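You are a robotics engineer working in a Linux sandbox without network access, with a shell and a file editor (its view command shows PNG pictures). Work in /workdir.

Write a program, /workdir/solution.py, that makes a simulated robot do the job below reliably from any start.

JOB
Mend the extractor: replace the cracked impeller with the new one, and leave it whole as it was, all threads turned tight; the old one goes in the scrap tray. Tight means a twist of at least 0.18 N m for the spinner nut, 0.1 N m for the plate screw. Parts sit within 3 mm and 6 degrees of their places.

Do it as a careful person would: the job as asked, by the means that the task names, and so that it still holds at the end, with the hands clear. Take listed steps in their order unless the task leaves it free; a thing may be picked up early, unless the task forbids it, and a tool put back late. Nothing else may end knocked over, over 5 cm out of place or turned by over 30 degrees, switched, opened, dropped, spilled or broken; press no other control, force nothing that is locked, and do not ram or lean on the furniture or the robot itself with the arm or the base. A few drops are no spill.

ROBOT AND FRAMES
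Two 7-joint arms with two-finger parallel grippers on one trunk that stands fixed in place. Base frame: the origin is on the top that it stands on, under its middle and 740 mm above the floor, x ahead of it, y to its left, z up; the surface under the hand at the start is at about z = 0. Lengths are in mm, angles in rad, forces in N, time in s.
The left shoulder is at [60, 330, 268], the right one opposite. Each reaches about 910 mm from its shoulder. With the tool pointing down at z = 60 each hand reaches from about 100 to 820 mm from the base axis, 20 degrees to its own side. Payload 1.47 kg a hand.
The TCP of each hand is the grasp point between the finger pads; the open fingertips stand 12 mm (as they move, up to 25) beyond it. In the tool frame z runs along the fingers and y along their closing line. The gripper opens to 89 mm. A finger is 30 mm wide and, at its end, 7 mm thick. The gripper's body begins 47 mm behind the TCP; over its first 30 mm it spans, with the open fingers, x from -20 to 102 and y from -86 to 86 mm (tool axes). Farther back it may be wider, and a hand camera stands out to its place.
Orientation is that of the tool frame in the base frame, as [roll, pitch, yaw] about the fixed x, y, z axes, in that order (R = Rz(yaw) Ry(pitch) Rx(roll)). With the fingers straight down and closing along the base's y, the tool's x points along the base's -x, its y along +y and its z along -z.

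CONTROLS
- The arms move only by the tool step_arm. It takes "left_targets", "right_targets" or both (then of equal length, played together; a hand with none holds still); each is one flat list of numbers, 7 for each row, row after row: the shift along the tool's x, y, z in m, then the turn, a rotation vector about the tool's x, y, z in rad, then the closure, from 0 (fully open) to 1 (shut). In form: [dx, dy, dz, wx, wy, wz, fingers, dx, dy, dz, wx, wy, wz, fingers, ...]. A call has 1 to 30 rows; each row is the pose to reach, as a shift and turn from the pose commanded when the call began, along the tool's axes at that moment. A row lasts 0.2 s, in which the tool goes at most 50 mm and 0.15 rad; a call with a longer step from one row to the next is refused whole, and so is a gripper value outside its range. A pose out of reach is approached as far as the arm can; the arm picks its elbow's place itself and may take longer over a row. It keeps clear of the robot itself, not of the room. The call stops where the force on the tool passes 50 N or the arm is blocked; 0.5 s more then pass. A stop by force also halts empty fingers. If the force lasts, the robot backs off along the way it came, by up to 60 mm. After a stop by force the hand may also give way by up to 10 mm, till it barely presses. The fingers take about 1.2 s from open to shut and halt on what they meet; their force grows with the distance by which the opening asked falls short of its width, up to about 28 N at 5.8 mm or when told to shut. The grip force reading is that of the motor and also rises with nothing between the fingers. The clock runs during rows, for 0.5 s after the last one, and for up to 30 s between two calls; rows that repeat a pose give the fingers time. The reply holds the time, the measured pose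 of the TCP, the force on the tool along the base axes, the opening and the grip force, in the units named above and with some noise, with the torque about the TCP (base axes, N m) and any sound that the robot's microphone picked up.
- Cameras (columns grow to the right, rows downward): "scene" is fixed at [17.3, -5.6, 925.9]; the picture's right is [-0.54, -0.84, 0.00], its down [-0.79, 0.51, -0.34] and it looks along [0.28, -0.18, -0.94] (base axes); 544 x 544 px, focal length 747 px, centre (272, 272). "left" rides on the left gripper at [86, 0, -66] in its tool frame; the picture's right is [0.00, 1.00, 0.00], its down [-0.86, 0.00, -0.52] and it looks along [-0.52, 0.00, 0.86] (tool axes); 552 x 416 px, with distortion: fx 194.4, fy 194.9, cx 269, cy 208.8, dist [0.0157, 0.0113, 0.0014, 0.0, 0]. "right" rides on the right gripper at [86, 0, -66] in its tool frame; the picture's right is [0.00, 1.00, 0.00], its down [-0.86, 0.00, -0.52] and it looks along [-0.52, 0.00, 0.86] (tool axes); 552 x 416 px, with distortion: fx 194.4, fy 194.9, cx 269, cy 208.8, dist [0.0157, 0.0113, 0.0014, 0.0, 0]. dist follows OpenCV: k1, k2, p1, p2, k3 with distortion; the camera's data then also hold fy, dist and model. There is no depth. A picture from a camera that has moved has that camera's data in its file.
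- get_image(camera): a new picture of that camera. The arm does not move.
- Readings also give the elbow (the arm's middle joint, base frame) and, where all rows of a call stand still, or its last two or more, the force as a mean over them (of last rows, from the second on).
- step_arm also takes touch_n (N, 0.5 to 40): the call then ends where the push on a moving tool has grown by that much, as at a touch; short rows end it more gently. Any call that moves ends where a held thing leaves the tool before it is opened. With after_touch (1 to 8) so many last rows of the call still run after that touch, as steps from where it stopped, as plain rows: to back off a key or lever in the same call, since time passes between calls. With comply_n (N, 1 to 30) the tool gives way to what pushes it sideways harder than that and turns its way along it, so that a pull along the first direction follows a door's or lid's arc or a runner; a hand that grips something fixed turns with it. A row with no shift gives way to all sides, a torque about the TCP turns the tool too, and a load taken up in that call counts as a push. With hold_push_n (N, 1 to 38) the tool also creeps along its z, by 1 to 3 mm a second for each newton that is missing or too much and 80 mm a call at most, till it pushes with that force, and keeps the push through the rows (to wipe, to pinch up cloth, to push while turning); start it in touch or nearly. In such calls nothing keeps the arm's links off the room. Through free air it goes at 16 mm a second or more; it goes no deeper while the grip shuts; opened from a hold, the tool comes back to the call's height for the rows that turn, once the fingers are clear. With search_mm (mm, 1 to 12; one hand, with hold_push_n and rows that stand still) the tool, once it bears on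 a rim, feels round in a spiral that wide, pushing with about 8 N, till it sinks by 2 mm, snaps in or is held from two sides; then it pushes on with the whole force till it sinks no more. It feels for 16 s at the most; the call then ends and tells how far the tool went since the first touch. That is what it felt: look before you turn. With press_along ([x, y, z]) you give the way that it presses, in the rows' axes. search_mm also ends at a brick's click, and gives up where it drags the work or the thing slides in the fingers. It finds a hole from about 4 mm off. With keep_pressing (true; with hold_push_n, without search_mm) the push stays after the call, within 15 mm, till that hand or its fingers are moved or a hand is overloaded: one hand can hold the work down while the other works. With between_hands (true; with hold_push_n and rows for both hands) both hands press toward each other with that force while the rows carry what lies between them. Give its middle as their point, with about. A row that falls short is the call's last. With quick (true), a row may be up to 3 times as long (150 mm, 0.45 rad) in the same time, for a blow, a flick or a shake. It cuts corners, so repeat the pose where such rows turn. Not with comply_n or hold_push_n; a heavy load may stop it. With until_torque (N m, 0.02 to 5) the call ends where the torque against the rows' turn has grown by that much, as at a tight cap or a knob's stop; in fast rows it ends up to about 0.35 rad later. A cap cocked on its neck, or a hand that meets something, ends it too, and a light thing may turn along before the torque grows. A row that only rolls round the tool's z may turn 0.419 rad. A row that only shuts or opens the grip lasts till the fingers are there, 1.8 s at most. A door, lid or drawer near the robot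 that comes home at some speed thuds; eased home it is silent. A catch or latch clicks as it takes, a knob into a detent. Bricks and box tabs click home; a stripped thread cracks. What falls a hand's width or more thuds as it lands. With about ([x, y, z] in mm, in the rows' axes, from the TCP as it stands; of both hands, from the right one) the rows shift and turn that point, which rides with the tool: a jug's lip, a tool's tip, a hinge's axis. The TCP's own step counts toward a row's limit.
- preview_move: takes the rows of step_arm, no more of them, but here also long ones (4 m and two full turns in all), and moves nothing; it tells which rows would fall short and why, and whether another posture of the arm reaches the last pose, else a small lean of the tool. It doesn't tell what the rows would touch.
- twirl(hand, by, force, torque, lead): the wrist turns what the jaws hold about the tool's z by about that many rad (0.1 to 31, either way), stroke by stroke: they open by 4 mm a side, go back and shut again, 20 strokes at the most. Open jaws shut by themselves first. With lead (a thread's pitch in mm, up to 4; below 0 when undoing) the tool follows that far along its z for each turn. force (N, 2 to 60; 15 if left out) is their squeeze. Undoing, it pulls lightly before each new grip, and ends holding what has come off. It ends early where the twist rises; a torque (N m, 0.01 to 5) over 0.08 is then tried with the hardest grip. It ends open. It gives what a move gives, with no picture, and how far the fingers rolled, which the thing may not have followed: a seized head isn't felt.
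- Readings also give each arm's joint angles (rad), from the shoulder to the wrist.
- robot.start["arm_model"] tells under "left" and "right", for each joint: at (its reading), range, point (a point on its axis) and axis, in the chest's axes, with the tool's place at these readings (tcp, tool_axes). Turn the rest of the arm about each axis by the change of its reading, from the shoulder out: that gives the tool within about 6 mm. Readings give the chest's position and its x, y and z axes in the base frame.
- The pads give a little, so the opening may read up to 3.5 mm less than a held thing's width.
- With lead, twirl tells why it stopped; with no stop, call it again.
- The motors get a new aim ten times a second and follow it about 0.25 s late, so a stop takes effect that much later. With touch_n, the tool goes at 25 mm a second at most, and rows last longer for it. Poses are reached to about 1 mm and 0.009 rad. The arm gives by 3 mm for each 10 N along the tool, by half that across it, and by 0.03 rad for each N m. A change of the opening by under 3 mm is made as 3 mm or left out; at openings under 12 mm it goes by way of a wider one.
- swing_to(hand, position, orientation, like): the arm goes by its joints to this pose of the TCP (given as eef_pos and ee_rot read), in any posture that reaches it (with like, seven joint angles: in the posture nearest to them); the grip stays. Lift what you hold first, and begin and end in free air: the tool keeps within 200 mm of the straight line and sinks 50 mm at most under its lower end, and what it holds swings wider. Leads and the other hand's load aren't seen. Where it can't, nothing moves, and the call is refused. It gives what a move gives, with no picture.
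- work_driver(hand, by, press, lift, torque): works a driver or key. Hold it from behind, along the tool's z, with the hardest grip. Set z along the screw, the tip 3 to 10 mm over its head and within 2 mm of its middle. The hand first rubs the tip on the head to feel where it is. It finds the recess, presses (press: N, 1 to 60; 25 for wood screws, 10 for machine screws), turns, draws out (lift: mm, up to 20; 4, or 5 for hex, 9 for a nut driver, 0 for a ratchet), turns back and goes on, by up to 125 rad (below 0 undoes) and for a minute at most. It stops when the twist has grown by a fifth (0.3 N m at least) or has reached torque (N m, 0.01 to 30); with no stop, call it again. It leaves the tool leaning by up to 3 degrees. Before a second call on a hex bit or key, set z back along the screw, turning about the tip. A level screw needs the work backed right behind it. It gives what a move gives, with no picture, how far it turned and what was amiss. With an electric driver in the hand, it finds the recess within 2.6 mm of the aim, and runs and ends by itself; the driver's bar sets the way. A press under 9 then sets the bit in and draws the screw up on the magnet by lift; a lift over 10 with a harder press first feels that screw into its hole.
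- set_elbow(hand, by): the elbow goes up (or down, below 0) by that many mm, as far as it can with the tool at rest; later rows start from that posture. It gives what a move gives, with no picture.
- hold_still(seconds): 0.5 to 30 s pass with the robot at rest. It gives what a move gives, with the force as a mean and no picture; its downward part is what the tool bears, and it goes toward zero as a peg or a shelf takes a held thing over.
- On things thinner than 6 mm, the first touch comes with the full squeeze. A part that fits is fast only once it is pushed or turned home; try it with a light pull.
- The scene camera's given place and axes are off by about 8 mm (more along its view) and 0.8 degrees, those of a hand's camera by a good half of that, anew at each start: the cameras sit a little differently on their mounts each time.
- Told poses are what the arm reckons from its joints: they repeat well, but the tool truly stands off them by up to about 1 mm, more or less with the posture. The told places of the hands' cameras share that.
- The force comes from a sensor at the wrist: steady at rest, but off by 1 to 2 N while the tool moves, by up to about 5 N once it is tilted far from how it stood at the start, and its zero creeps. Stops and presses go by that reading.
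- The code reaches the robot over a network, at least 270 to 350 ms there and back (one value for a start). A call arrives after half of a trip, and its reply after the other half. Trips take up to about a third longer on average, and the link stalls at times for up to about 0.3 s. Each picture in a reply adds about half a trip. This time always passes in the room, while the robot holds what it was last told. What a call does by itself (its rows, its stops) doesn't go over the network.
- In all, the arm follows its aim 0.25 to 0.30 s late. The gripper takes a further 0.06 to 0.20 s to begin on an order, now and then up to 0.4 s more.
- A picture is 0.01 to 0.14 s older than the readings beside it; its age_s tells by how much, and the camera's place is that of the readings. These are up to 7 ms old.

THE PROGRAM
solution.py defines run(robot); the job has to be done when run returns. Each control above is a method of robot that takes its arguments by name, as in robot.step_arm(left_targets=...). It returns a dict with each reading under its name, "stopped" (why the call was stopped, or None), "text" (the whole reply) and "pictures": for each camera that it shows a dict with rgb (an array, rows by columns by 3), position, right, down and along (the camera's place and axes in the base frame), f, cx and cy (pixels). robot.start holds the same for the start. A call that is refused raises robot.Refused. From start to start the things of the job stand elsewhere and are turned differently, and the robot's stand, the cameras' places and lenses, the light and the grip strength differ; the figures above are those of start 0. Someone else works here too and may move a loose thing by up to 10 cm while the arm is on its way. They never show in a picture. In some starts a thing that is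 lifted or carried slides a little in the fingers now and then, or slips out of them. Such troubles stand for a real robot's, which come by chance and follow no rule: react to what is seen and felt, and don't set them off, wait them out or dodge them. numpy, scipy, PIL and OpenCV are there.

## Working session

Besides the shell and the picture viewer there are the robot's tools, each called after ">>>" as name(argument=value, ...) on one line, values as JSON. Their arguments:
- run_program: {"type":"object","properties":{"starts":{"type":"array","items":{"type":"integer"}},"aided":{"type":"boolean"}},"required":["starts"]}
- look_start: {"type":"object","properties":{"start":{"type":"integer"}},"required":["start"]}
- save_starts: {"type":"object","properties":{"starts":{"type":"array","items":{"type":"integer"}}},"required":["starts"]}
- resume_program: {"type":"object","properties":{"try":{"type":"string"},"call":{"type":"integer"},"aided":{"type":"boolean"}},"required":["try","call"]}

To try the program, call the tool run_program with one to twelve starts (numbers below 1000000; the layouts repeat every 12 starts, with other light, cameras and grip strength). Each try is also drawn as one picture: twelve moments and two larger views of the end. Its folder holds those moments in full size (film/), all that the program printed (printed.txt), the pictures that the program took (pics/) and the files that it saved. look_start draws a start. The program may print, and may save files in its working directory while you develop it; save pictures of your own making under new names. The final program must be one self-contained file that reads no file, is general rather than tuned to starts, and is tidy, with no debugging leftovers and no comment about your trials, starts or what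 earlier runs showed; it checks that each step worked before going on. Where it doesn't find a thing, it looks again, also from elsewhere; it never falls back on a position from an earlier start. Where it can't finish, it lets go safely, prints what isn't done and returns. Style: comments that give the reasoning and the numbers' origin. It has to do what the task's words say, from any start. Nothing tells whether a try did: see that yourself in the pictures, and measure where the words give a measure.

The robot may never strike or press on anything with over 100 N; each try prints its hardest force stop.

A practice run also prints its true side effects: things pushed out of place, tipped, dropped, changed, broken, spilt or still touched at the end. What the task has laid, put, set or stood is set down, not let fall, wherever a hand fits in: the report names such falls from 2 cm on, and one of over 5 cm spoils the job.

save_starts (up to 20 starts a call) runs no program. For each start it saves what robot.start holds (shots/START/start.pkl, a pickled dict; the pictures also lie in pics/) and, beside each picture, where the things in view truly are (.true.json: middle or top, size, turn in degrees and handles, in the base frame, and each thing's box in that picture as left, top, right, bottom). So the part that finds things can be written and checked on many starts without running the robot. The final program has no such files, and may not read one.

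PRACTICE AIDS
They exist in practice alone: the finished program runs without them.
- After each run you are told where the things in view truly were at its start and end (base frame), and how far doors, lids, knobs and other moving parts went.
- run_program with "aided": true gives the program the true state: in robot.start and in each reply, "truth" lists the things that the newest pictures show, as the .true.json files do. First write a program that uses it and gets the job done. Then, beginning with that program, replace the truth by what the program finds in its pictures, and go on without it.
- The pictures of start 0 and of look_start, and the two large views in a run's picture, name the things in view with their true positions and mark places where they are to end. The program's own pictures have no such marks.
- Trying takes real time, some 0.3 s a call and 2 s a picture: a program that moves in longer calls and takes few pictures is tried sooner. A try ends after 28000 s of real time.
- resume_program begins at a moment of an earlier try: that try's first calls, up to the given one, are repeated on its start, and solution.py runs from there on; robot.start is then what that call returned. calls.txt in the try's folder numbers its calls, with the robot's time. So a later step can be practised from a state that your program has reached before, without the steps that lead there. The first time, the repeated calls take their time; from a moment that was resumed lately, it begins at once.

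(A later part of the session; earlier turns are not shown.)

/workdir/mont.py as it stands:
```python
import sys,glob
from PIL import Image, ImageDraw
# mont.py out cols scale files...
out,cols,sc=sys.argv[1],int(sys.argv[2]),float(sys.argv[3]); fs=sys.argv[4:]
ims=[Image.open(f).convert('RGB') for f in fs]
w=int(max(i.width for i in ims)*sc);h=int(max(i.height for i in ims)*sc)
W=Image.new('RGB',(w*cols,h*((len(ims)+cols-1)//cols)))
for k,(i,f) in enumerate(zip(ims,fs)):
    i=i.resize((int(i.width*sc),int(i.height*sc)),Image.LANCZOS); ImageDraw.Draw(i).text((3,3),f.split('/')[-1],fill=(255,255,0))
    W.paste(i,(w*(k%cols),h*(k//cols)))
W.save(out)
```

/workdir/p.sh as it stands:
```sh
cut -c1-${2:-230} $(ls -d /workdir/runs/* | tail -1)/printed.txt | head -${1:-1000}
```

```bash
mkdir -p /workdir/src; cd /workdir; cat > src/a_arm.py <<'E'
"""Mends the extractor fan: grille, plate screws, plate, spinner nut and cracked impeller come
off, the new impeller goes on, and everything goes back in the reverse order.

Lengths are in mm, angles in rad, forces in N, torques in N m.
A tool pose is [x, y, z, yaw, lean x, lean y]: the fingers point down, the hand's camera stands
toward the azimuth yaw, and the wrist is then tipped toward (lean x, lean y) by that vector's
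length. A thing's pose is [x, y, z, yaw] of the middle of its underside.
"""
import cv2
import numpy as np
from scipy import ndimage
from scipy.optimize import least_squares
from scipy.spatial.transform import Rotation

QUARTER = np.pi / 2
OPEN = 89.0


class Trouble(Exception):
    """A step did not work."""


# ---------------------------------------------------------------------------------- geometry

def wrap(angle, period=2 * np.pi):
    return (angle + period / 2) % period - period / 2


def heading(angle):
    return np.array([np.cos(angle), np.sin(angle)])


def rz(angle):
    return Rotation.from_rotvec([0, 0, angle]).as_matrix()


def pose(xy, z, yaw, lean=(0.0, 0.0)):
    return np.array([xy[0], xy[1], z, yaw, lean[0], lean[1]], float)


def at_height(p, z):
    p = np.array(p, float)
    p[..., 2] = z
    return p


def tipping(lean):
    """Rotations that tip the vertical toward each lean vector."""
    lean = np.asarray(lean, float)
    flat = lean.reshape(-1, 2)
    turns = Rotation.from_rotvec(np.c_[-flat[:, 1], flat[:, 0], np.zeros(len(flat))])
    return turns.as_matrix().reshape(lean.shape[:-1] + (3, 3))


def axes(p):
    """The tool's axes as columns, for one pose or many."""
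    c, s = np.cos(p[..., 3]), np.sin(p[..., 3])
    o = np.zeros_like(c)
    down = np.stack([c, s, o, s, -c, o, o, o, o - 1], -1).reshape(c.shape + (3, 3))
    return tipping(p[..., 4:6]) @ down


def pose_of(position, frame, near_yaw):
    """The pose with these tool axes; of the yaws a full turn apart, the one nearest near_yaw."""
    up = -frame[:, 2]
    lean = up[:2] / np.sinc(np.arccos(np.clip(up[2], -1, 1)) / np.pi)
    x = tipping(lean).T @ frame[:, 0]
    return pose(position, position[2], near_yaw + wrap(np.arctan2(x[1], x[0]) - near_yaw), lean)


def line(a, b, step=30.0, turn=0.13):
    """Poses from a (left out) to b, at most step mm and turn rad apart."""
    d = b - a
    n = max(1, np.linalg.norm(d[:3]) / step, np.linalg.norm(d[3:]) / turn)
    n = int(np.ceil(n - 1e-9))
    return a + d * np.arange(1, n + 1)[:, None] / n


def polyline(points, step=30.0, turn=0.13):
    return np.vstack([line(a, b, step, turn) for a, b in zip(points[:-1], points[1:])])


# ---------------------------------------------------------------------------------- one arm

class Arm:
    """Turns absolute poses into the relative rows of step_arm and keeps the readings."""

    def __init__(self, robot, name):
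        self.robot, self.name, self.reply = robot, name, robot.start
        model = robot.start["arm_model"][name]
        self.shoulder = np.add(robot.start["chest position"], model["point"][0])
        # Which way round the wrist is wound shows only in the last joint's reading.
        offset = self.read("eef_pos") - self.shoulder
        wound = np.arctan2(offset[1], offset[0]) - model["axis"][0][2] * self.read("joint angles")[6]
        self.aim = pose((0, 0), 0, wound)
        self.aim = self.pose
        self.closure = 0.0
        self.mount = np.zeros(6)
        self.load = None

    def read(self, key):
        return np.array(self.reply[f"{self.name}_{key}"], float)

    @property
    def pose(self):
        frame = Rotation.from_euler("xyz", self.read("ee_rot")).as_matrix()
        return pose_of(self.read("eef_pos"), frame, self.aim[3])

    @property
    def width(self):
        return float(self.read("grip_width"))

    def rows(self, poses):
        start = axes(self.aim)
        shifts = (poses[:, :3] - self.aim[:3]) @ start / 1000
        turns = Rotation.from_matrix(start.T @ axes(poses)).as_rotvec()
        # A rotation vector flips at half a turn; the rows must run on through it.
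        flipped = turns[:, 2] * (poses[:, 3] - self.aim[3]) > 1
        turns[flipped] *= 1 - 2 * np.pi / np.linalg.norm(turns[flipped], axis=1, keepdims=True)
        return np.c_[shifts, turns, np.full(len(poses), self.closure)].ravel().tolist()

    def play(self, poses, **options):
        poses = np.atleast_2d(poses)
        for first in range(0, len(poses), 30):
            part = poses[first:first + 30]
            self.reply = self.robot.step_arm(**{self.name + "_targets": self.rows(part)}, **options)
            self.aim = part[-1].copy()
            if self.reply["stopped"]:
                self.aim = self.pose
                break
        return self.reply["stopped"]
E
cat > dev/e24.py <<'E'

import pickle,time
np.set_printoptions(precision=3, suppress=True, linewidth=200)
def run(robot):
    R=Arm(robot,'right'); L=Arm(robot,'left')
    def say(a,tag):
        ex=[x for x in a.reply['text'].split('\n') if not x.startswith(('left_','right_','clock','chest'))]
        print(tag,'t=%.1f'%a.reply['clock'],'aim',a.aim,'err',a.pose-a.aim,'F',a.read('ft_force'),'q',a.read('joint angles'),'\n     ',ex,a.reply['stopped'],flush=True)
    for a,y in ((R,-330),(L,330)):
        say(a,'start')
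        a.play(polyline([a.aim,at_height(a.aim,360),pose((300,y),360,0)],45)); say(a,'park')
    a=L
    a.reply=robot.set_elbow(hand='left',by=100); say(a,'elbow')
    a.play(line(a.aim,pose((330,330),60,0),45)); say(a,'low')
    for k in range(8):
        a.play(line(a.aim,pose((330,330),60-k*2,0),45)); say(a,'step')
    for k in range(3):
        a.reply=robot.hold_still(seconds=1); say(a,'still')
    a.play(line(a.aim,pose((330,330),0,0),5),touch_n=4); say(a,'touch')
    a.play([a.aim]*4,hold_push_n=12); say(a,'push')
    a.play([a.aim]*2); say(a,'same')
    p=a.aim.copy(); p[2]=60; a.play(line(a.aim,p,20)); say(a,'up')
    a.play(line(a.aim,pose((330,330),200,2.3),45,.14)); say(a,'wind')
    a.aim[4]+=0.01; a.aim[0]+=1
    try:
        a.play(polyline([a.aim,pose((330,330),207,2.3),pose((330,330),207,-2.4),pose((330,330),203,-2.4)],45,.4)); say(a,'roll')
    except robot.Refused as e: print('REFUSED',e)
    p=a.aim.copy(); p[3]+=2; p[2]+=.4
    try: a.play(line(a.aim,p,45,.4)); say(a,'roll+z')
    except robot.Refused as e: print('REFUSED',e)
    p=a.aim.copy(); p[3]+=1.2; p[0]+=2
    try: a.play(line(a.aim,p,45,.4)); say(a,'roll+x')
    except robot.Refused as e: print('REFUSED',e)
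    p=pose((120,330),100,0)
    r=robot.preview_move(left_targets=a.rows(line(a.aim,p,100,1))); print(r['text'],[k for k in r],r['stopped'])
    a.play(line(a.aim,p,40)); say(a,'short')
    a.play([a.aim]); say(a,'same')
    a.aim=a.pose; a.play(line(a.aim,pose((300,330),300,0),40)); say(a,'back')
E
cat src/a_arm.py dev/e24.py > solution.py
```

```text
(no output)
```

>>> run_program(starts=[6], aided=true)

```text
start 6: the program ran to its end; ended at 52 s after 27 calls; force stops 0; side effects: none; picture: runs/031_start6/film.png
truly, at the start (base frame, mm): fan housing middle [185.0, -31.0, 31.0], turned -36.0 degrees; new impeller middle [210.0, 236.0, 17.0], turned -102.0 degrees; inlet plate middle [175.0, -45.0, 59.0], turned -36.0 degrees; plate screw middle [225.0, -81.0, 51.0], turned -36.0 degrees; fan grille middle [175.0, -45.0, 73.0], turned -36.0 degrees; cracked impeller middle [175.0, -45.0, 29.0], turned -36.0 degrees; scrap tray top [270.0, -271.0, 4.0], turned -83.0 degrees; cross screwdriver middle [198.0, -421.0, 114.0], turned -98.0 degrees; fan leaflet middle [495.0, -136.0, 133.0], turned -89.0 degrees; scrap tray middle [270.0, -271.0, 15.0], turned -83.0 degrees; screwdriver stand middle [170.0, -449.0, 43.0], turned -93.0 degrees
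truly, at the end (base frame, mm): fan housing middle [185.0, -31.0, 31.0], turned -36.0 degrees; new impeller middle [210.0, 236.0, 17.0], turned -102.0 degrees; inlet plate middle [175.0, -45.0, 59.0], turned -36.0 degrees; spinner nut middle [175.0, -45.0, 52.0], turned -36.0 degrees; fan grille middle [175.0, -45.0, 73.0], turned -36.0 degrees; cracked impeller middle [175.0, -45.0, 29.0], turned -36.0 degrees; scrap tray top [270.0, -271.0, 4.0], turned -83.0 degrees; cross screwdriver middle [198.0, -421.0, 114.0], turned -98.0 degrees; scrap tray middle [270.0, -271.0, 15.0], turned -83.0 degrees; screwdriver stand middle [170.0, -449.0, 43.0], turned -93.0 degrees; fan leaflet middle [495.0, -136.0, 133.0], turned -89.0 degrees
5  0.066  0.291 -0.042] 
      ["left joints allow a turn about the tool's z of: [3.142, -3.316]"] None
up t=35.8 aim [329.8   329.7    60.      0.004  -0.      0.002] err [-0.5   -0.2   -3.1   -0.    -0.002  0.002] F [ 0.1  0.1 -0.2] q [-0.126 -0.332  0.152  2.95   0.105  0.52  -0.07 ] 
      ["left joints allow a turn about the tool's z of: [3.84, -3.665]"] None
wind t=40.0 aim [330.  330.  200.    2.3   0.    0. ] err [-0.6   -0.5   -2.7   -0.003 -0.006 -0.002] F [ 0.1  0.3 -0.1] q [-0.56  -0.798  0.499  2.714  0.379  1.182  1.953] 
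      ["left joints allow a turn about the tool's z of: [6.283, -1.92]"] None
roll t=43.6 aim [330.  330.  203.   -2.4   0.    0. ] err [-1.2   -0.5   -2.9   -0.003 -0.011  0.002] F [ 0.   0.4 -0.1] q [ 0.524 -0.798 -0.463  2.719 -0.354  1.176 -2.079] 
      ["left joints allow a turn about the tool's z of: [1.92, -6.283]"] None
roll+z t=45.4 aim [330.  330.  203.4  -0.4   0.    0. ] err [-1.2   -0.6   -3.7    0.    -0.006 -0.004] F [0.1 0.5 0. ] q [ 0.056 -0.709 -0.047  2.728 -0.038  1.117 -0.363] 
      ["left joints allow a turn about the tool's z of: [3.84, -4.712]"] None
roll+x t=46.8 aim [332.  330.  203.4   0.8   0.    0. ] err [-1.1   -0.1   -3.3   -0.    -0.01  -0.003] F [ 0.1  0.4 -0.1] q [-0.216 -0.717  0.197  2.723  0.141  1.121  0.672] 
      ["left joints allow a turn about the tool's z of: [5.061, -3.491]"] None
left hand would fall short: row 2, 3 (row 2: the arm would meet the robot's body; short by 14.0 mm and 0.052 rad; no clear posture reaches the last pose from here) ['stopped', 'text', 'left hand would fall short', 'truth', 'pictures'] None
short t=49.1 aim [120. 330. 100.   0.   0.   0.] err [80.4    0.8   34.4    0.299 -0.007 -0.001] F [0.1 0.4 0.1] q [-0.342 -1.538  0.386  3.161  0.387  1.513 -0.051] 
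      ["left hand out of reach, approached as far as the arm can: row 5 (row 5: the arm would meet the robot's body; short by 22.0 mm and 0.07 rad)", "left joints allow a turn about the tool's z of: [1.396, 0.0]"] None
same t=50.1 aim [120. 330. 100.   0.   0.   0.] err [80.6    0.7   34.7    0.299 -0.007 -0.001] F [ 0.2  0.2 -0.2] q [-0.342 -1.534  0.386  3.159  0.387  1.513 -0.051] 
      ["left joints allow a turn about the tool's z of: [1.396, 0.0]"] None
back t=52.0 aim [300. 330. 300.   0.   0.   0.] err [-0.3    0.3    0.5    0.004 -0.002 -0.002] F [-0.3  0.2  0.1] q [-0.487 -0.906  0.312  2.501  0.243  1.522 -0.298] 
      ["left joints allow a turn about the tool's z of: [4.887, -4.712]"] None
```

```bash
cd /workdir; sh p.sh 44 330
```

```text
start t=0.0 aim [ 384.2   -348.     328.4     -3.141   -0.       0.002] err [0. 0. 0. 0. 0. 0.] F [0.  0.  0.2] q [-0.956 -0.703  0.628  2.22   0.389  1.525  2.674] 
      [] None
park t=5.9 aim [ 300. -330.  360.    0.    0.    0.] err [-0.4   -0.6    0.2    0.004  0.002 -0.002] F [ 0.  -0.1  0. ] q [-0.019 -0.799  0.01   2.313  0.009  1.63  -0.016] 
      ["right joints allow a turn about the tool's z of: [4.887, -4.887]"] None
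start t=0.0 aim [462.7    -3.8   348.1    -3.142  -0.     -0.001] err [0. 0. 0. 0. 0. 0.] F [0.  0.2 0.2] q [ 0.494  0.166  0.223  1.499 -0.037  1.482 -2.424] 
      [] None
park t=11.9 aim [300. 330. 360.   0.   0.   0.] err [-0.3    0.3   -0.1   -0.002 -0.002  0.006] F [0.1 0.  0.1] q [-0.147 -0.806  0.08   2.314  0.063  1.63  -0.089] 
      ["left joints allow a turn about the tool's z of: [4.887, -4.887]"] None
elbow t=13.0 aim [300. 330. 360.   0.   0.   0.] err [-0.1   -0.1    0.     0.004 -0.     0.004] F [ 0.1  0.1 -0.1] q [-0.148 -0.805  0.084  2.313  0.065  1.63  -0.084] 
      ['left hand out of reach, approached as far as the arm can: row 1'] None
low t=15.3 aim [330. 330.  60.   0.   0.   0.] err [-1.    -0.4   -0.2    0.004  0.002  0.004] F [ 0.1  0.  -0.1] q [-0.127 -0.342  0.154  2.944  0.106  0.539 -0.072] 
      ["left joints allow a turn about the tool's z of: [3.84, -3.665]"] None
step t=16.3 aim [330. 330.  60.   0.   0.   0.] err [-0.8   -0.4    0.     0.004 -0.002  0.004] F [-0.1  0.  -0.1] q [-0.127 -0.344  0.154  2.946  0.108  0.538 -0.072] 
      ["left joints allow a turn about the tool's z of: [3.84, -3.665]"] None
step t=17.5 aim [330. 330.  58.   0.   0.   0.] err [-0.5    0.4   -0.4    0.004 -0.     0.004] F [ 0.1  0.2 -0.2] q [-0.131 -0.332  0.152  2.946  0.105  0.527 -0.073] 
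      ["left joints allow a turn about the tool's z of: [3.84, -3.665]"] None
step t=18.5 aim [330. 330.  56.   0.   0.   0.] err [-0.5    0.4   -0.3    0.004 -0.     0.004] F [ 0.1 -0.1  0. ] q [-0.131 -0.323  0.154  2.946  0.105  0.517 -0.073] 
      ["left joints allow a turn about the tool's z of: [3.84, -3.665]"] None
step t=19.5 aim [330. 330.  54.   0.   0.   0.] err [-0.5    0.4   -0.2    0.004 -0.     0.004] F [ 0.1  0.4 -0.2] q [-0.131 -0.314  0.154  2.948  0.105  0.504 -0.073] 
      ["left joints allow a turn about the tool's z of: [3.84, -3.665]"] None
step t=20.5 aim [330. 330.  52.   0.   0.   0.] err [-0.3    0.4   -0.2    0.004 -0.     0.004] F [ 0.   0.3 -0.1] q [-0.131 -0.305  0.154  2.95   0.105  0.496 -0.072] 
      ["left joints allow a turn about the tool's z of: [3.84, -3.665]"] None
step t=21.5 aim [330. 330.  50.   0.   0.   0.] err [-0.4    0.4   -0.5    0.004 -0.     0.004] F [ 0.1  0.2 -0.1] q [-0.133 -0.295  0.155  2.95   0.103  0.485 -0.072] 
      ["left joints allow a turn about the tool's z of: [3.84, -3.665]"] None
step t=22.5 aim [330. 330.  48.   0.   0.   0.] err [-0.4    0.4   -0.1    0.004 -0.     0.004] F [0.  0.1 0.2] q [-0.133 -0.288  0.155  2.951  0.103  0.476 -0.072] 
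      ["left joints allow a turn about the tool's z of: [3.84, -3.665]"] None
step t=23.5 aim [330. 330.  46.   0.   0.   0.] err [-0.1    0.4    0.     0.004 -0.     0.004] F [0.1 0.1 0. ] q [-0.133 -0.278  0.155  2.951  0.103  0.466 -0.072] 
      ["left joints allow a turn about the tool's z of: [3.84, -3.665]"] None
still t=25.3 aim [330. 330.  46.   0.   0.   0.] err [-0.1    0.4    0.1    0.004 -0.     0.004] F [-0.1  0.2 -0.1] q [-0.133 -0.279  0.155  2.951  0.103  0.466 -0.072] 
      [] None
still t=27.1 aim [330. 330.  46.   0.   0.   0.] err [-0.1    0.4    0.1    0.004 -0.     0.004] F [-0.1  0.3  0. ] q [-0.133 -0.279  0.155  2.951  0.103  0.466 -0.072] 
      [] None
still t=29.0 aim [330. 330.  46.   0.   0.   0.] err [-0.1    0.4    0.1    0.004 -0.     0.004] F [ 0.   0.3 -0.2] q [-0.133 -0.279  0.155  2.951  0.103  0.466 -0.072] 
      [] None
touch t=31.6 aim [329.8   329.7    12.4     0.004  -0.      0.002] err [0. 0. 0. 0. 0. 0.] F [0.1 0.3 0.7] q [-0.15  -0.108  0.169  2.957  0.07   0.291 -0.045] 
      ["left joints allow a turn about the tool's z of: [3.142, -3.316]", "stopped in row 9 (left hand): the force on the tool changed by as much as was asked; the commanded pose now lies on the row's line, as far along as the tool got"] stopped in row 9 (left hand): the force on the tool changed by as much as was asked; the com
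push t=33.2 aim [329.8   329.7    12.4     0.004  -0.      0.002] err [ 0.   0.2 -0.2  0.   0.   0. ] F [-3.1 -0.3  9.6] q [-0.15  -0.106  0.169  2.955  0.066  0.291 -0.042] 
      ["left joints allow a turn about the tool's z of: [3.142, -3.316]"] None
same t=34.4 aim [329.8   329.7    12.4     0.004  -0.      0.002] err [ 0.   0.2 -0.2  0.   0.   0. ] F [-3.  -0.1  9.7] q [-0.15  -0.106  0.169  2.955  0.066  0.291 -0.042] 
      ["left joints allow a turn about the tool's z of: [3.142, -3.316]"] None
up t=35.8 aim [329.8   329.7    60.      0.004  -0.      0.002] err [-0.5   -0.2   -3.1   -0.    -0.002  0.002] F [ 0.1  0.1 -0.2] q [-0.126 -0.332  0.152  2.95   0.105  0.52  -0.07 ] 
      ["left joints allow a turn about the tool's z of: [3.84, -3.665]"] None
wind t=40.0 aim [330.  330.  200.    2.3   0.    0. ] err [-0.6   -0.5   -2.7   -0.003 -0.006 -0.002] F [ 0.1  0.3 -0.1] q [-0.56  -0.798  0.499  2.714  0.379  1.182  1.953] 
      ["left joints allow a turn about the tool's z of: [6.283, -1.92]"] None
```

```bash
cd /workdir; cat > dev/e25.py <<'E'

import pickle,time
np.set_printoptions(precision=3, suppress=True, linewidth=200)
def run(robot):
    arms=sorted([Arm(robot,'right'),Arm(robot,'left')],key=lambda a:abs(a.aim[1]))
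    shots=[]
    def pic(a,tag):
        r=robot.get_image(camera=a.name); P=dict(r['pictures'][a.name]); P.update(cam=a.name,p=a.pose[:3],R=axes(a.pose),pose=a.pose,w=a.width,truth=r.get('truth'),tag=tag); shots.append(P)
    for k,a in enumerate(arms):
        s=np.sign(a.shoulder[1])
        V=[pose((290,80*s),360,-.5*s),pose((250,430*s),360,.6*s),pose((300,330*s),360,0)]
        if k: V=[V[1],V[0],V[2]]
        pts=[a.aim,at_height(a.aim,max(a.aim[2],330))]
        for v in V:
            a.play(polyline(pts+[v],45,.145)); pts=[a.aim]; print(a.name,a.reply['clock'],a.pose-a.aim,a.reply['stopped']); pic(a,'survey')
    pickle.dump(shots,open('shots.pkl','wb'))
E
cat src/a_arm.py dev/e25.py > solution.py
```

```text
(no output)
```

>>> run_program(starts=[12,13,14,15,16,17,18,19,20,21,22,23], aided=true)

```text
start 12: the program ran to its end; ended at 24 s after 12 calls; force stops 0; side effects: none; picture: runs/032_start12/film.png
truly, at the start (base frame, mm): fan housing middle [237.0, -176.0, 31.0], turned -102.0 degrees; new impeller middle [190.0, 25.0, 17.0], turned -106.0 degrees; inlet plate middle [220.0, -173.0, 59.0], turned -102.0 degrees; spinner nut middle [220.0, -173.0, 52.0], turned -102.0 degrees; fan grille middle [220.0, -173.0, 73.0], turned -102.0 degrees; cracked impeller middle [220.0, -173.0, 29.0], turned -102.0 degrees; scrap tray top [234.0, -389.0, 4.0], turned -109.0 degrees; fan leaflet middle [525.0, -156.0, 133.0], turned -93.0 degrees; scrap tray middle [234.0, -389.0, 15.0], turned -109.0 degrees
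truly, at the end (base frame, mm): fan housing middle [237.0, -176.0, 31.0], turned -102.0 degrees; new impeller middle [190.0, 25.0, 17.0], turned -106.0 degrees; inlet plate middle [220.0, -173.0, 59.0], turned -102.0 degrees; spinner nut middle [220.0, -173.0, 52.0], turned -102.0 degrees; fan grille middle [220.0, -173.0, 73.0], turned -102.0 degrees; cracked impeller middle [220.0, -173.0, 29.0], turned -102.0 degrees; scrap tray top [234.0, -389.0, 4.0], turned -109.0 degrees; cross screwdriver middle [91.0, -513.0, 114.0], turned -125.0 degrees; scrap tray middle [234.0, -389.0, 15.0], turned -109.0 degrees; fan leaflet middle [525.0, -156.0, 133.0], turned -93.0 degrees
left 5.2 [ 0.3    0.3   -0.5    0.001 -0.003 -0.   ] None
left 8.3 [ 0.2    0.8   -0.8   -0.005 -0.001  0.001] None
left 10.7 [ 0.5   -0.3   -0.5   -0.005  0.002 -0.006] None
right 16.0 [-0.6   -0.2    0.4    0.003 -0.005 -0.001] None
right 19.7 [ 0.7   -0.1    1.1    0.001  0.002 -0.003] None
right 23.1 [ 0.6    0.4    0.3    0.002  0.002 -0.002] None

start 13: the program ran to its end; ended at 25 s after 12 calls; force stops 0; side effects: none; picture: runs/032_start13/film.png
truly, at the start (base frame, mm): fan housing middle [175.0, -135.0, 31.0], turned -29.0 degrees; new impeller middle [182.0, 126.0, 17.0], turned -155.0 degrees; inlet plate middle [167.0, -150.0, 59.0], turned -29.0 degrees; plate screw middle [220.0, -180.0, 51.0], turned -29.0 degrees; fan grille middle [167.0, -150.0, 73.0], turned -29.0 degrees; cracked impeller middle [167.0, -150.0, 29.0], turned -29.0 degrees; scrap tray top [322.0, -402.0, 4.0], turned -68.0 degrees; fan leaflet middle [492.0, -60.0, 133.0], turned -77.0 degrees; scrap tray middle [322.0, -402.0, 15.0], turned -68.0 degrees
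truly, at the end (base frame, mm): fan housing middle [175.0, -135.0, 31.0], turned -29.0 degrees; new impeller middle [182.0, 126.0, 17.0], turned -155.0 degrees; inlet plate middle [167.0, -150.0, 59.0], turned -29.0 degrees; spinner nut middle [167.0, -150.0, 52.0], turned -29.0 degrees; fan grille middle [167.0, -150.0, 73.0], turned -29.0 degrees; cracked impeller middle [167.0, -150.0, 29.0], turned -29.0 degrees; scrap tray top [322.0, -402.0, 4.0], turned -68.0 degrees; cross screwdriver middle [136.0, -471.0, 114.0], turned -90.0 degrees; scrap tray middle [322.0, -402.0, 15.0], turned -68.0 degrees; screwdriver stand middle [111.0, -503.0, 43.0], turned -85.0 degrees; fan leaflet middle [492.0, -60.0, 133.0], turned -77.0 degrees
left 4.9 [ 0.2    0.8   -0.2    0.001 -0.004  0.003] None
left 8.8 [ 0.8   -0.4   -0.1   -0.003 -0.001  0.001] None
left 12.1 [ 0.5    1.7   -0.2    0.    -0.002 -0.   ] None
right 17.4 [ 0.3    0.4    0.     0.003 -0.002 -0.001] None
right 21.3 [ 0.1   -0.5    0.1   -0.001 -0.002  0.001] None
right 24.7 [-0.1    0.7    0.3   -0.002 -0.004  0.001] None

start 14: the program ran to its end; ended at 24 s after 12 calls; force stops 0; side effects: none; picture: runs/032_start14/film.png
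truly, at the start (base frame, mm): fan housing middle [193.0, -96.0, 31.0], turned -77.0 degrees; new impeller middle [158.0, 90.0, 17.0], turned -149.0 degrees; inlet plate middle [176.0, -100.0, 59.0], turned -77.0 degrees; fan grille middle [176.0, -100.0, 73.0], turned -77.0 degrees; cracked impeller middle [176.0, -100.0, 29.0], turned -77.0 degrees; scrap tray top [313.0, -310.0, 4.0], turned -108.0 degrees; fan leaflet middle [460.0, 15.0, 133.0], turned -94.0 degrees; scrap tray middle [313.0, -310.0, 15.0], turned -108.0 degrees; screwdriver stand middle [87.0, -457.0, 43.0], turned -89.0 degrees
truly, at the end (base frame, mm): fan housing middle [193.0, -96.0, 31.0], turned -77.0 degrees; new impeller middle [158.0, 90.0, 17.0], turned -149.0 degrees; inlet plate middle [176.0, -100.0, 59.0], turned -77.0 degrees; spinner nut middle [176.0, -100.0, 52.0], turned -77.0 degrees; fan grille middle [176.0, -100.0, 73.0], turned -77.0 degrees; cracked impeller middle [176.0, -100.0, 29.0], turned -77.0 degrees; scrap tray top [313.0, -310.0, 4.0], turned -108.0 degrees; cross screwdriver middle [114.0, -427.0, 114.0], turned -94.0 degrees; scrap tray middle [313.0, -310.0, 15.0], turned -108.0 degrees; screwdriver stand middle [87.0, -457.0, 43.0], turned -89.0 degrees; fan leaflet middle [460.0, 15.0, 133.0], turned -94.0 degrees
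left 5.0 [-0.5    0.3   -0.7    0.003 -0.001 -0.001] None
left 8.8 [ 0.7   -0.2    0.5   -0.001  0.    -0.   ] None
left 11.5 [ 0.5   -0.8    0.3    0.    -0.002 -0.002] None
right 16.9 [-0.3   -0.2   -0.2    0.007 -0.004  0.003] None
right 19.9 [-0.3    0.5   -0.4    0.001 -0.001  0.001] None
right 23.4 [ 0.8    0.6    0.7   -0.002  0.002  0.002] None

start 15: the program ran to its end; ended at 25 s after 12 calls; force stops 0; side effects: none; picture: runs/032_start15/film.png
truly, at the start (base frame, mm): fan housing middle [184.0, -141.0, 31.0], turned -97.0 degrees; new impeller middle [214.0, 71.0, 17.0], turned 61.0 degrees; inlet plate middle [167.0, -139.0, 59.0], turned -97.0 degrees; spinner nut middle [167.0, -139.0, 52.0], turned -97.0 degrees; fan grille middle [167.0, -139.0, 73.0], turned -97.0 degrees; cracked impeller middle [167.0, -139.0, 29.0], turned -97.0 degrees; scrap tray top [239.0, -436.0, 4.0], turned -75.0 degrees; fan leaflet middle [496.0, -272.0, 133.0], turned -79.0 degrees; scrap tray middle [239.0, -436.0, 15.0], turned -75.0 degrees; cross screwdriver middle [61.0, -460.0, 114.0], turned -66.0 degrees
truly, at the end (base frame, mm): fan housing middle [184.0, -141.0, 31.0], turned -97.0 degrees; new impeller middle [214.0, 71.0, 17.0], turned 61.0 degrees; inlet plate middle [167.0, -139.0, 59.0], turned -97.0 degrees; spinner nut middle [167.0, -139.0, 52.0], turned -97.0 degrees; fan grille middle [167.0, -139.0, 73.0], turned -97.0 degrees; cracked impeller middle [167.0, -139.0, 29.0], turned -97.0 degrees; scrap tray top [239.0, -436.0, 4.0], turned -75.0 degrees; fan leaflet middle [496.0, -272.0, 133.0], turned -79.0 degrees; cross screwdriver middle [61.0, -460.0, 114.0], turned -66.0 degrees; scrap tray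 middle [239.0, -436.0, 15.0], turned -75.0 degrees; screwdriver stand middle [51.0, -499.0, 43.0], turned -61.0 degrees
left 4.8 [-0.5    0.2   -0.2    0.006 -0.004  0.003] None
left 8.7 [ 0.3   -0.5   -0.6   -0.     0.003 -0.   ] None
left 12.0 [ 0.4    0.9   -0.1    0.004  0.002 -0.004] None
right 17.6 [ 0.    -0.2   -0.3    0.    -0.001 -0.001] None
right 21.5 [ 0.2   -1.2   -0.5   -0.004 -0.     0.001] None
right 24.1 [ 0.    -2.     0.1    0.002 -0.001  0.001] None

start 16: the program ran to its end; ended at 25 s after 12 calls; force stops 0; side effects: none; picture: runs/032_start16/film.png
truly, at the start (base frame, mm): fan housing middle [241.0, -50.0, 31.0], turned 51.0 degrees; new impeller middle [10.0, -165.0, 17.0], turned -151.0 degrees; inlet plate middle [255.0, -61.0, 59.0], turned 51.0 degrees; spinner nut middle [255.0, -61.0, 52.0], turned 51.0 degrees; fan grille middle [255.0, -61.0, 73.0], turned 51.0 degrees; cracked impeller middle [255.0, -61.0, 29.0], turned 51.0 degrees; scrap tray top [126.0, 174.0, 4.0], turned 95.0 degrees; cross screwdriver middle [292.0, 350.0, 114.0], turned 117.0 degrees; screwdriver stand middle [299.0, 389.0, 43.0], turned 122.0 degrees
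truly, at the end (base frame, mm): fan housing middle [241.0, -50.0, 31.0], turned 51.0 degrees; new impeller middle [10.0, -165.0, 17.0], turned -151.0 degrees; inlet plate middle [255.0, -61.0, 59.0], turned 51.0 degrees; spinner nut middle [255.0, -61.0, 52.0], turned 51.0 degrees; fan grille middle [255.0, -61.0, 73.0], turned 51.0 degrees; cracked impeller middle [255.0, -61.0, 29.0], turned 51.0 degrees; scrap tray top [126.0, 174.0, 4.0], turned 95.0 degrees; cross screwdriver middle [292.0, 350.0, 114.0], turned 117.0 degrees; screwdriver stand middle [299.0, 389.0, 43.0], turned 122.0 degrees; scrap tray middle [126.0, 174.0, 15.0], turned 95.0 degrees
left 5.0 [ 0.2    0.1   -0.1    0.001 -0.001 -0.001] None
left 8.1 [-0.6  0.2 -0.2  0.  -0.   0. ] None
left 10.4 [ 0.2   -0.5    0.    -0.002  0.002 -0.004] None
right 17.3 [ 0.    -0.5   -0.3    0.    -0.004 -0.002] None
right 21.0 [ 0.8   -0.5    0.2    0.001 -0.    -0.004] None
right 24.4 [ 0.9    0.4    0.5    0.    -0.    -0.001] None

start 17: the program ran to its end; ended at 23 s after 12 calls; force stops 0; side effects: none; picture: runs/032_start17/film.png
truly, at the start (base frame, mm): fan housing middle [230.0, -57.0, 31.0], turned -110.0 degrees; new impeller middle [121.0, 131.0, 17.0], turned 90.0 degrees; inlet plate middle [214.0, -51.0, 59.0], turned -110.0 degrees; plate screw middle [235.0, 6.0, 51.0], turned -110.0 degrees; fan grille middle [214.0, -51.0, 73.0], turned -110.0 degrees; cracked impeller middle [214.0, -51.0, 29.0], turned -110.0 degrees; scrap tray top [241.0, -305.0, 4.0], turned -89.0 degrees; cross screwdriver middle [196.0, -435.0, 114.0], turned -89.0 degrees; fan leaflet middle [483.0, -150.0, 133.0], turned -94.0 degrees; scrap tray middle [241.0, -305.0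, 15.0], turned -89.0 degrees; screwdriver stand middle [172.0, -467.0, 43.0], turned -84.0 degrees
truly, at the end (base frame, mm): fan housing middle [230.0, -57.0, 31.0], turned -110.0 degrees; new impeller middle [121.0, 131.0, 17.0], turned 90.0 degrees; inlet plate middle [214.0, -51.0, 59.0], turned -110.0 degrees; spinner nut middle [214.0, -51.0, 52.0], turned -110.0 degrees; fan grille middle [214.0, -51.0, 73.0], turned -110.0 degrees; cracked impeller middle [214.0, -51.0, 29.0], turned -110.0 degrees; scrap tray top [241.0, -305.0, 4.0], turned -89.0 degrees; cross screwdriver middle [196.0, -435.0, 114.0], turned -89.0 degrees; scrap tray middle [241.0, -305.0, 15.0], turned -89.0 degrees; fan leaflet middle [483.0, -150.0, 133.0], turned -94.0 degrees; screwdriver stand middle [172.0, -467.0, 43.0], turned -84.0 degrees
left 4.7 [ 0.2    0.1   -0.4    0.003 -0.004  0.003] None
left 7.8 [-1.2   -0.1   -0.5    0.001  0.003 -0.   ] None
left 10.1 [-0.2   -0.9   -0.5   -0.003  0.     0.002] None
right 15.4 [-0.5   -0.1    0.4    0.003 -0.003 -0.   ] None
right 19.1 [ 0.    -0.5    0.9   -0.001 -0.003  0.   ] None
right 22.4 [ 0.4    0.8    0.4   -0.    -0.002  0.001] None

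start 18: the program ran to its end; ended at 22 s after 12 calls; force stops 0; side effects: none; picture: runs/032_start18/film.png
truly, at the start (base frame, mm): fan housing middle [185.0, -31.0, 31.0], turned -36.0 degrees; new impeller middle [210.0, 236.0, 17.0], turned -103.0 degrees; inlet plate middle [175.0, -45.0, 59.0], turned -36.0 degrees; fan grille middle [175.0, -45.0, 73.0], turned -36.0 degrees; cracked impeller middle [175.0, -45.0, 29.0], turned -36.0 degrees; scrap tray top [270.0, -271.0, 4.0], turned -83.0 degrees; cross screwdriver middle [198.0, -421.0, 114.0], turned -98.0 degrees; fan leaflet middle [495.0, -136.0, 133.0], turned -89.0 degrees; scrap tray middle [270.0, -271.0, 15.0], turned -83.0 degrees; screwdriver stand middle [169.0, -449.0, 43.0], turned -93.0 degrees
truly, at the end (base frame, mm): fan housing middle [185.0, -31.0, 31.0], turned -36.0 degrees; new impeller middle [210.0, 236.0, 17.0], turned -103.0 degrees; inlet plate middle [175.0, -45.0, 59.0], turned -36.0 degrees; spinner nut middle [175.0, -45.0, 52.0], turned -36.0 degrees; fan grille middle [175.0, -45.0, 73.0], turned -36.0 degrees; cracked impeller middle [175.0, -45.0, 29.0], turned -36.0 degrees; scrap tray top [270.0, -271.0, 4.0], turned -83.0 degrees; cross screwdriver middle [198.0, -421.0, 114.0], turned -98.0 degrees; scrap tray middle [270.0, -271.0, 15.0], turned -83.0 degrees; screwdriver stand middle [169.0, -449.0, 43.0], turned -93.0 degrees; fan leaflet middle [495.0, -136.0, 133.0], turned -89.0 degrees
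left 4.7 [-0.9   -0.3   -0.2    0.006 -0.005  0.001] None
left 7.8 [-1.1    0.4   -0.5    0.001 -0.     0.004] None
left 10.3 [-0.2   -0.2    0.4    0.    -0.    -0.004] None
right 15.6 [-0.5    0.5   -0.2    0.     0.001  0.001] None
right 18.6 [-0.3    0.5   -0.5    0.001 -0.003 -0.001] None
right 21.2 [ 0.4    0.1   -0.8    0.002 -0.002  0.002] None

start 19: the program ran to its end; ended at 23 s after 12 calls; force stops 0; side effects: none; picture: runs/032_start19/film.png
truly, at the start (base frame, mm): fan housing middle [84.0, 159.0, 31.0], turned -96.0 degrees; new impeller middle [265.0, 260.0, 17.0], turned -82.0 degrees; inlet plate middle [67.0, 160.0, 59.0], turned -96.0 degrees; fan grille middle [67.0, 160.0, 73.0], turned -96.0 degrees; cracked impeller middle [67.0, 160.0, 29.0], turned -96.0 degrees; scrap tray top [276.0, -66.0, 4.0], turned -104.0 degrees; fan leaflet middle [486.0, 38.0, 133.0], turned -94.0 degrees; scrap tray middle [276.0, -66.0, 15.0], turned -104.0 degrees
truly, at the end (base frame, mm): fan housing middle [84.0, 159.0, 31.0], turned -96.0 degrees; new impeller middle [265.0, 260.0, 17.0], turned -82.0 degrees; inlet plate middle [67.0, 160.0, 59.0], turned -96.0 degrees; spinner nut middle [67.0, 160.0, 52.0], turned -96.0 degrees; fan grille middle [67.0, 160.0, 73.0], turned -96.0 degrees; cracked impeller middle [67.0, 160.0, 29.0], turned -96.0 degrees; scrap tray top [276.0, -66.0, 4.0], turned -104.0 degrees; cross screwdriver middle [58.0, -108.0, 114.0], turned -57.0 degrees; fan leaflet middle [486.0, 38.0, 133.0], turned -94.0 degrees; scrap tray middle [276.0, -66.0, 15.0], turned -104.0 degrees
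right 5.0 [-0.9    0.3   -0.4    0.003  0.003 -0.002] None
right 8.2 [-0.3    0.1    0.4   -0.004 -0.001 -0.001] None
right 10.9 [ 0.1    1.2    0.2   -0.002  0.     0.004] None
left 16.2 [-0.3   -0.4    0.    -0.003 -0.003 -0.003] None
left 19.4 [-0.3   -1.1    0.4    0.001  0.003  0.002] None
left 22.3 [-0.1    0.1   -0.1   -0.    -0.004  0.001] None

start 20: the program ran to its end; ended at 24 s after 12 calls; force stops 0; side effects: none; picture: runs/032_start20/film.png
truly, at the start (base frame, mm): fan housing middle [204.0, -123.0, 31.0], turned -44.0 degrees; new impeller middle [289.0, 82.0, 17.0], turned 147.0 degrees; inlet plate middle [192.0, -135.0, 59.0], turned -44.0 degrees; plate screw middle [235.0, -178.0, 51.0], turned -44.0 degrees; fan grille middle [192.0, -135.0, 73.0], turned -44.0 degrees; cracked impeller middle [192.0, -135.0, 29.0], turned -44.0 degrees; scrap tray top [233.0, -438.0, 4.0], turned -102.0 degrees; fan leaflet middle [504.0, -170.0, 133.0], turned -93.0 degrees; scrap tray middle [233.0, -438.0, 15.0], turned -102.0 degrees
truly, at the end (base frame, mm): fan housing middle [204.0, -123.0, 31.0], turned -44.0 degrees; new impeller middle [289.0, 82.0, 17.0], turned 147.0 degrees; inlet plate middle [192.0, -135.0, 59.0], turned -44.0 degrees; spinner nut middle [192.0, -135.0, 52.0], turned -44.0 degrees; plate screw middle [235.0, -178.0, 51.0], turned -44.0 degrees; fan grille middle [192.0, -135.0, 73.0], turned -44.0 degrees; cracked impeller middle [192.0, -135.0, 29.0], turned -44.0 degrees; scrap tray top [233.0, -438.0, 4.0], turned -102.0 degrees; scrap tray middle [233.0, -438.0, 15.0], turned -102.0 degrees; fan leaflet middle [504.0, -170.0, 133.0], turned -93.0 degrees
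left 5.1 [-0.5    0.3    0.     0.003 -0.001 -0.001] None
left 9.0 [ 1.3    0.     0.8   -0.003  0.001 -0.001] None
left 12.2 [-0.4    0.6    0.4   -0.004  0.004 -0.004] None
right 17.6 [-0.6   -0.5   -0.4   -0.002  0.001 -0.002] None
right 20.7 [-0.2    0.8   -0.1    0.001  0.005  0.002] None
right 23.3 [ 0.1   -0.2   -0.2   -0.003 -0.002 -0.004] None

start 21: the program ran to its end; ended at 24 s after 12 calls; force stops 0; side effects: none; picture: runs/032_start21/film.png
truly, at the start (base frame, mm): fan housing middle [191.0, 111.0, 31.0], turned -97.0 degrees; new impeller middle [216.0, 406.0, 17.0], turned -167.0 degrees; inlet plate middle [174.0, 113.0, 59.0], turned -97.0 degrees; spinner nut middle [174.0, 113.0, 52.0], turned -97.0 degrees; fan grille middle [174.0, 113.0, 73.0], turned -97.0 degrees; cracked impeller middle [174.0, 113.0, 29.0], turned -97.0 degrees; fan leaflet middle [472.0, 102.0, 133.0], turned -99.0 degrees; scrap tray middle [246.0, -119.0, 15.0], turned -90.0 degrees; cross screwdriver middle [133.0, -106.0, 114.0], turned -97.0 degrees
truly, at the end (base frame, mm): fan housing middle [191.0, 111.0, 31.0], turned -97.0 degrees; new impeller middle [216.0, 406.0, 17.0], turned -167.0 degrees; inlet plate middle [174.0, 113.0, 59.0], turned -97.0 degrees; spinner nut middle [174.0, 113.0, 52.0], turned -97.0 degrees; fan grille middle [174.0, 113.0, 73.0], turned -97.0 degrees; cracked impeller middle [174.0, 113.0, 29.0], turned -97.0 degrees; scrap tray top [246.0, -119.0, 4.0], turned -90.0 degrees; cross screwdriver middle [133.0, -106.0, 114.0], turned -97.0 degrees; fan leaflet middle [472.0, 102.0, 133.0], turned -99.0 degrees; scrap tray middle [246.0, -119.0, 15.0], turned -90.0 degrees; screwdriver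 stand middle [105.0, -134.0, 43.0], turned -92.0 degrees
right 4.9 [-0.1    0.3   -0.3    0.001 -0.003 -0.   ] None
right 8.6 [ 1.4    0.8   -0.6    0.002  0.002 -0.003] None
right 11.7 [-0.5   -0.8   -0.1   -0.002 -0.002 -0.002] None
left 17.1 [-0.6    0.5   -0.5    0.002 -0.004  0.002] None
left 20.3 [-0.7   -0.8   -0.1   -0.001 -0.    -0.   ] None
left 22.9 [-0.4    1.    -0.3    0.002 -0.     0.002] None

start 22: the program ran to its end; ended at 23 s after 12 calls; force stops 0; side effects: none; picture: runs/032_start22/film.png
truly, at the start (base frame, mm): fan housing middle [89.0, -154.0, 31.0], turned -87.0 degrees; new impeller middle [133.0, 2.0, 17.0], turned 165.0 degrees; inlet plate middle [72.0, -155.0, 59.0], turned -87.0 degrees; fan grille middle [72.0, -155.0, 73.0], turned -87.0 degrees; cracked impeller middle [72.0, -155.0, 29.0], turned -87.0 degrees; scrap tray top [227.0, -358.0, 4.0], turned -82.0 degrees; fan leaflet middle [437.0, -250.0, 133.0], turned -85.0 degrees; scrap tray middle [227.0, -358.0, 15.0], turned -82.0 degrees
truly, at the end (base frame, mm): fan housing middle [89.0, -154.0, 31.0], turned -87.0 degrees; new impeller middle [133.0, 2.0, 17.0], turned 165.0 degrees; inlet plate middle [72.0, -155.0, 59.0], turned -87.0 degrees; spinner nut middle [72.0, -155.0, 52.0], turned -87.0 degrees; fan grille middle [72.0, -155.0, 73.0], turned -87.0 degrees; cracked impeller middle [72.0, -155.0, 29.0], turned -87.0 degrees; scrap tray top [227.0, -358.0, 4.0], turned -82.0 degrees; fan leaflet middle [437.0, -250.0, 133.0], turned -85.0 degrees; cross screwdriver middle [70.0, -464.0, 114.0], turned -94.0 degrees; scrap tray middle [227.0, -358.0, 15.0], turned -82.0 degrees; screwdriver stand middle [43.0, -494.0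, 43.0], turned -90.0 degrees
left 4.8 [-0.8   -0.1   -0.7    0.004 -0.003 -0.002] None
left 7.9 [-0.6    0.6    0.1    0.    -0.003  0.005] None
left 10.3 [-0.2   -0.6    0.    -0.005 -0.005 -0.002] None
right 15.5 [ 0.    -0.1   -0.1    0.004  0.    -0.005] None
right 18.7 [-0.3    0.2    0.4    0.001  0.004  0.001] None
right 22.1 [ 0.6    0.5   -0.4    0.002 -0.002 -0.004] None

start 23: the program ran to its end; ended at 24 s after 12 calls; force stops 0; side effects: none; picture: runs/032_start23/film.png
truly, at the start (base frame, mm): fan housing middle [231.0, -185.0, 31.0], turned -87.0 degrees; new impeller middle [176.0, 11.0, 17.0], turned 114.0 degrees; inlet plate middle [214.0, -186.0, 59.0], turned -87.0 degrees; spinner nut middle [214.0, -186.0, 52.0], turned -87.0 degrees; plate screw middle [218.0, -247.0, 51.0], turned -87.0 degrees; fan grille middle [214.0, -186.0, 73.0], turned -87.0 degrees; cracked impeller middle [214.0, -186.0, 29.0], turned -87.0 degrees; scrap tray top [271.0, -408.0, 4.0], turned -91.0 degrees; fan leaflet middle [497.0, -119.0, 133.0], turned -84.0 degrees; cross screwdriver middle [121.0, -485.0, 114.0], turned -87.0 degrees; scrap tray middle [271.0, -408.0, 15.0], turned -91.0 degrees; screwdriver stand middle [98.0, -518.0, 43.0], turned -82.0 degrees
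truly, at the end (base frame, mm): fan housing middle [231.0, -185.0, 31.0], turned -87.0 degrees; new impeller middle [176.0, 11.0, 17.0], turned 114.0 degrees; inlet plate middle [214.0, -186.0, 59.0], turned -87.0 degrees; spinner nut middle [214.0, -186.0, 52.0], turned -87.0 degrees; fan grille middle [214.0, -186.0, 73.0], turned -87.0 degrees; cracked impeller middle [214.0, -186.0, 29.0], turned -87.0 degrees; scrap tray top [271.0, -408.0, 4.0], turned -91.0 degrees; cross screwdriver middle [121.0, -485.0, 114.0], turned -87.0 degrees; scrap tray middle [271.0, -408.0, 15.0], turned -91.0 degrees; fan leaflet middle [497.0, -119.0, 133.0], turned -84.0 degrees; screwdriver stand middle [98.0, -518.0, 43.0], turned -82.0 degrees
left 4.9 [-0.1    0.1   -0.3    0.001 -0.005 -0.001] None
left 8.6 [ 1.2   -0.6   -0.4   -0.001 -0.     0.   ] None
left 11.8 [ 0.1    0.1   -0.1   -0.002 -0.002  0.002] None
right 16.9 [-0.3    0.4    0.     0.001 -0.006 -0.   ] None
right 20.6 [ 0.5   -0.5    0.8    0.001  0.002  0.003] None
right 23.3 [-0.3   -1.6    0.1   -0.001  0.001 -0.006] None
```

```bash
cd /workdir; python mont.py v1.png 6 0.58 $(for s in 12 14 16 19 22 20; do ls runs/032_start$s/pics/0{02,04,06,08,10,12}_*.png 2>/dev/null; done)
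```

```text
(no output)
```

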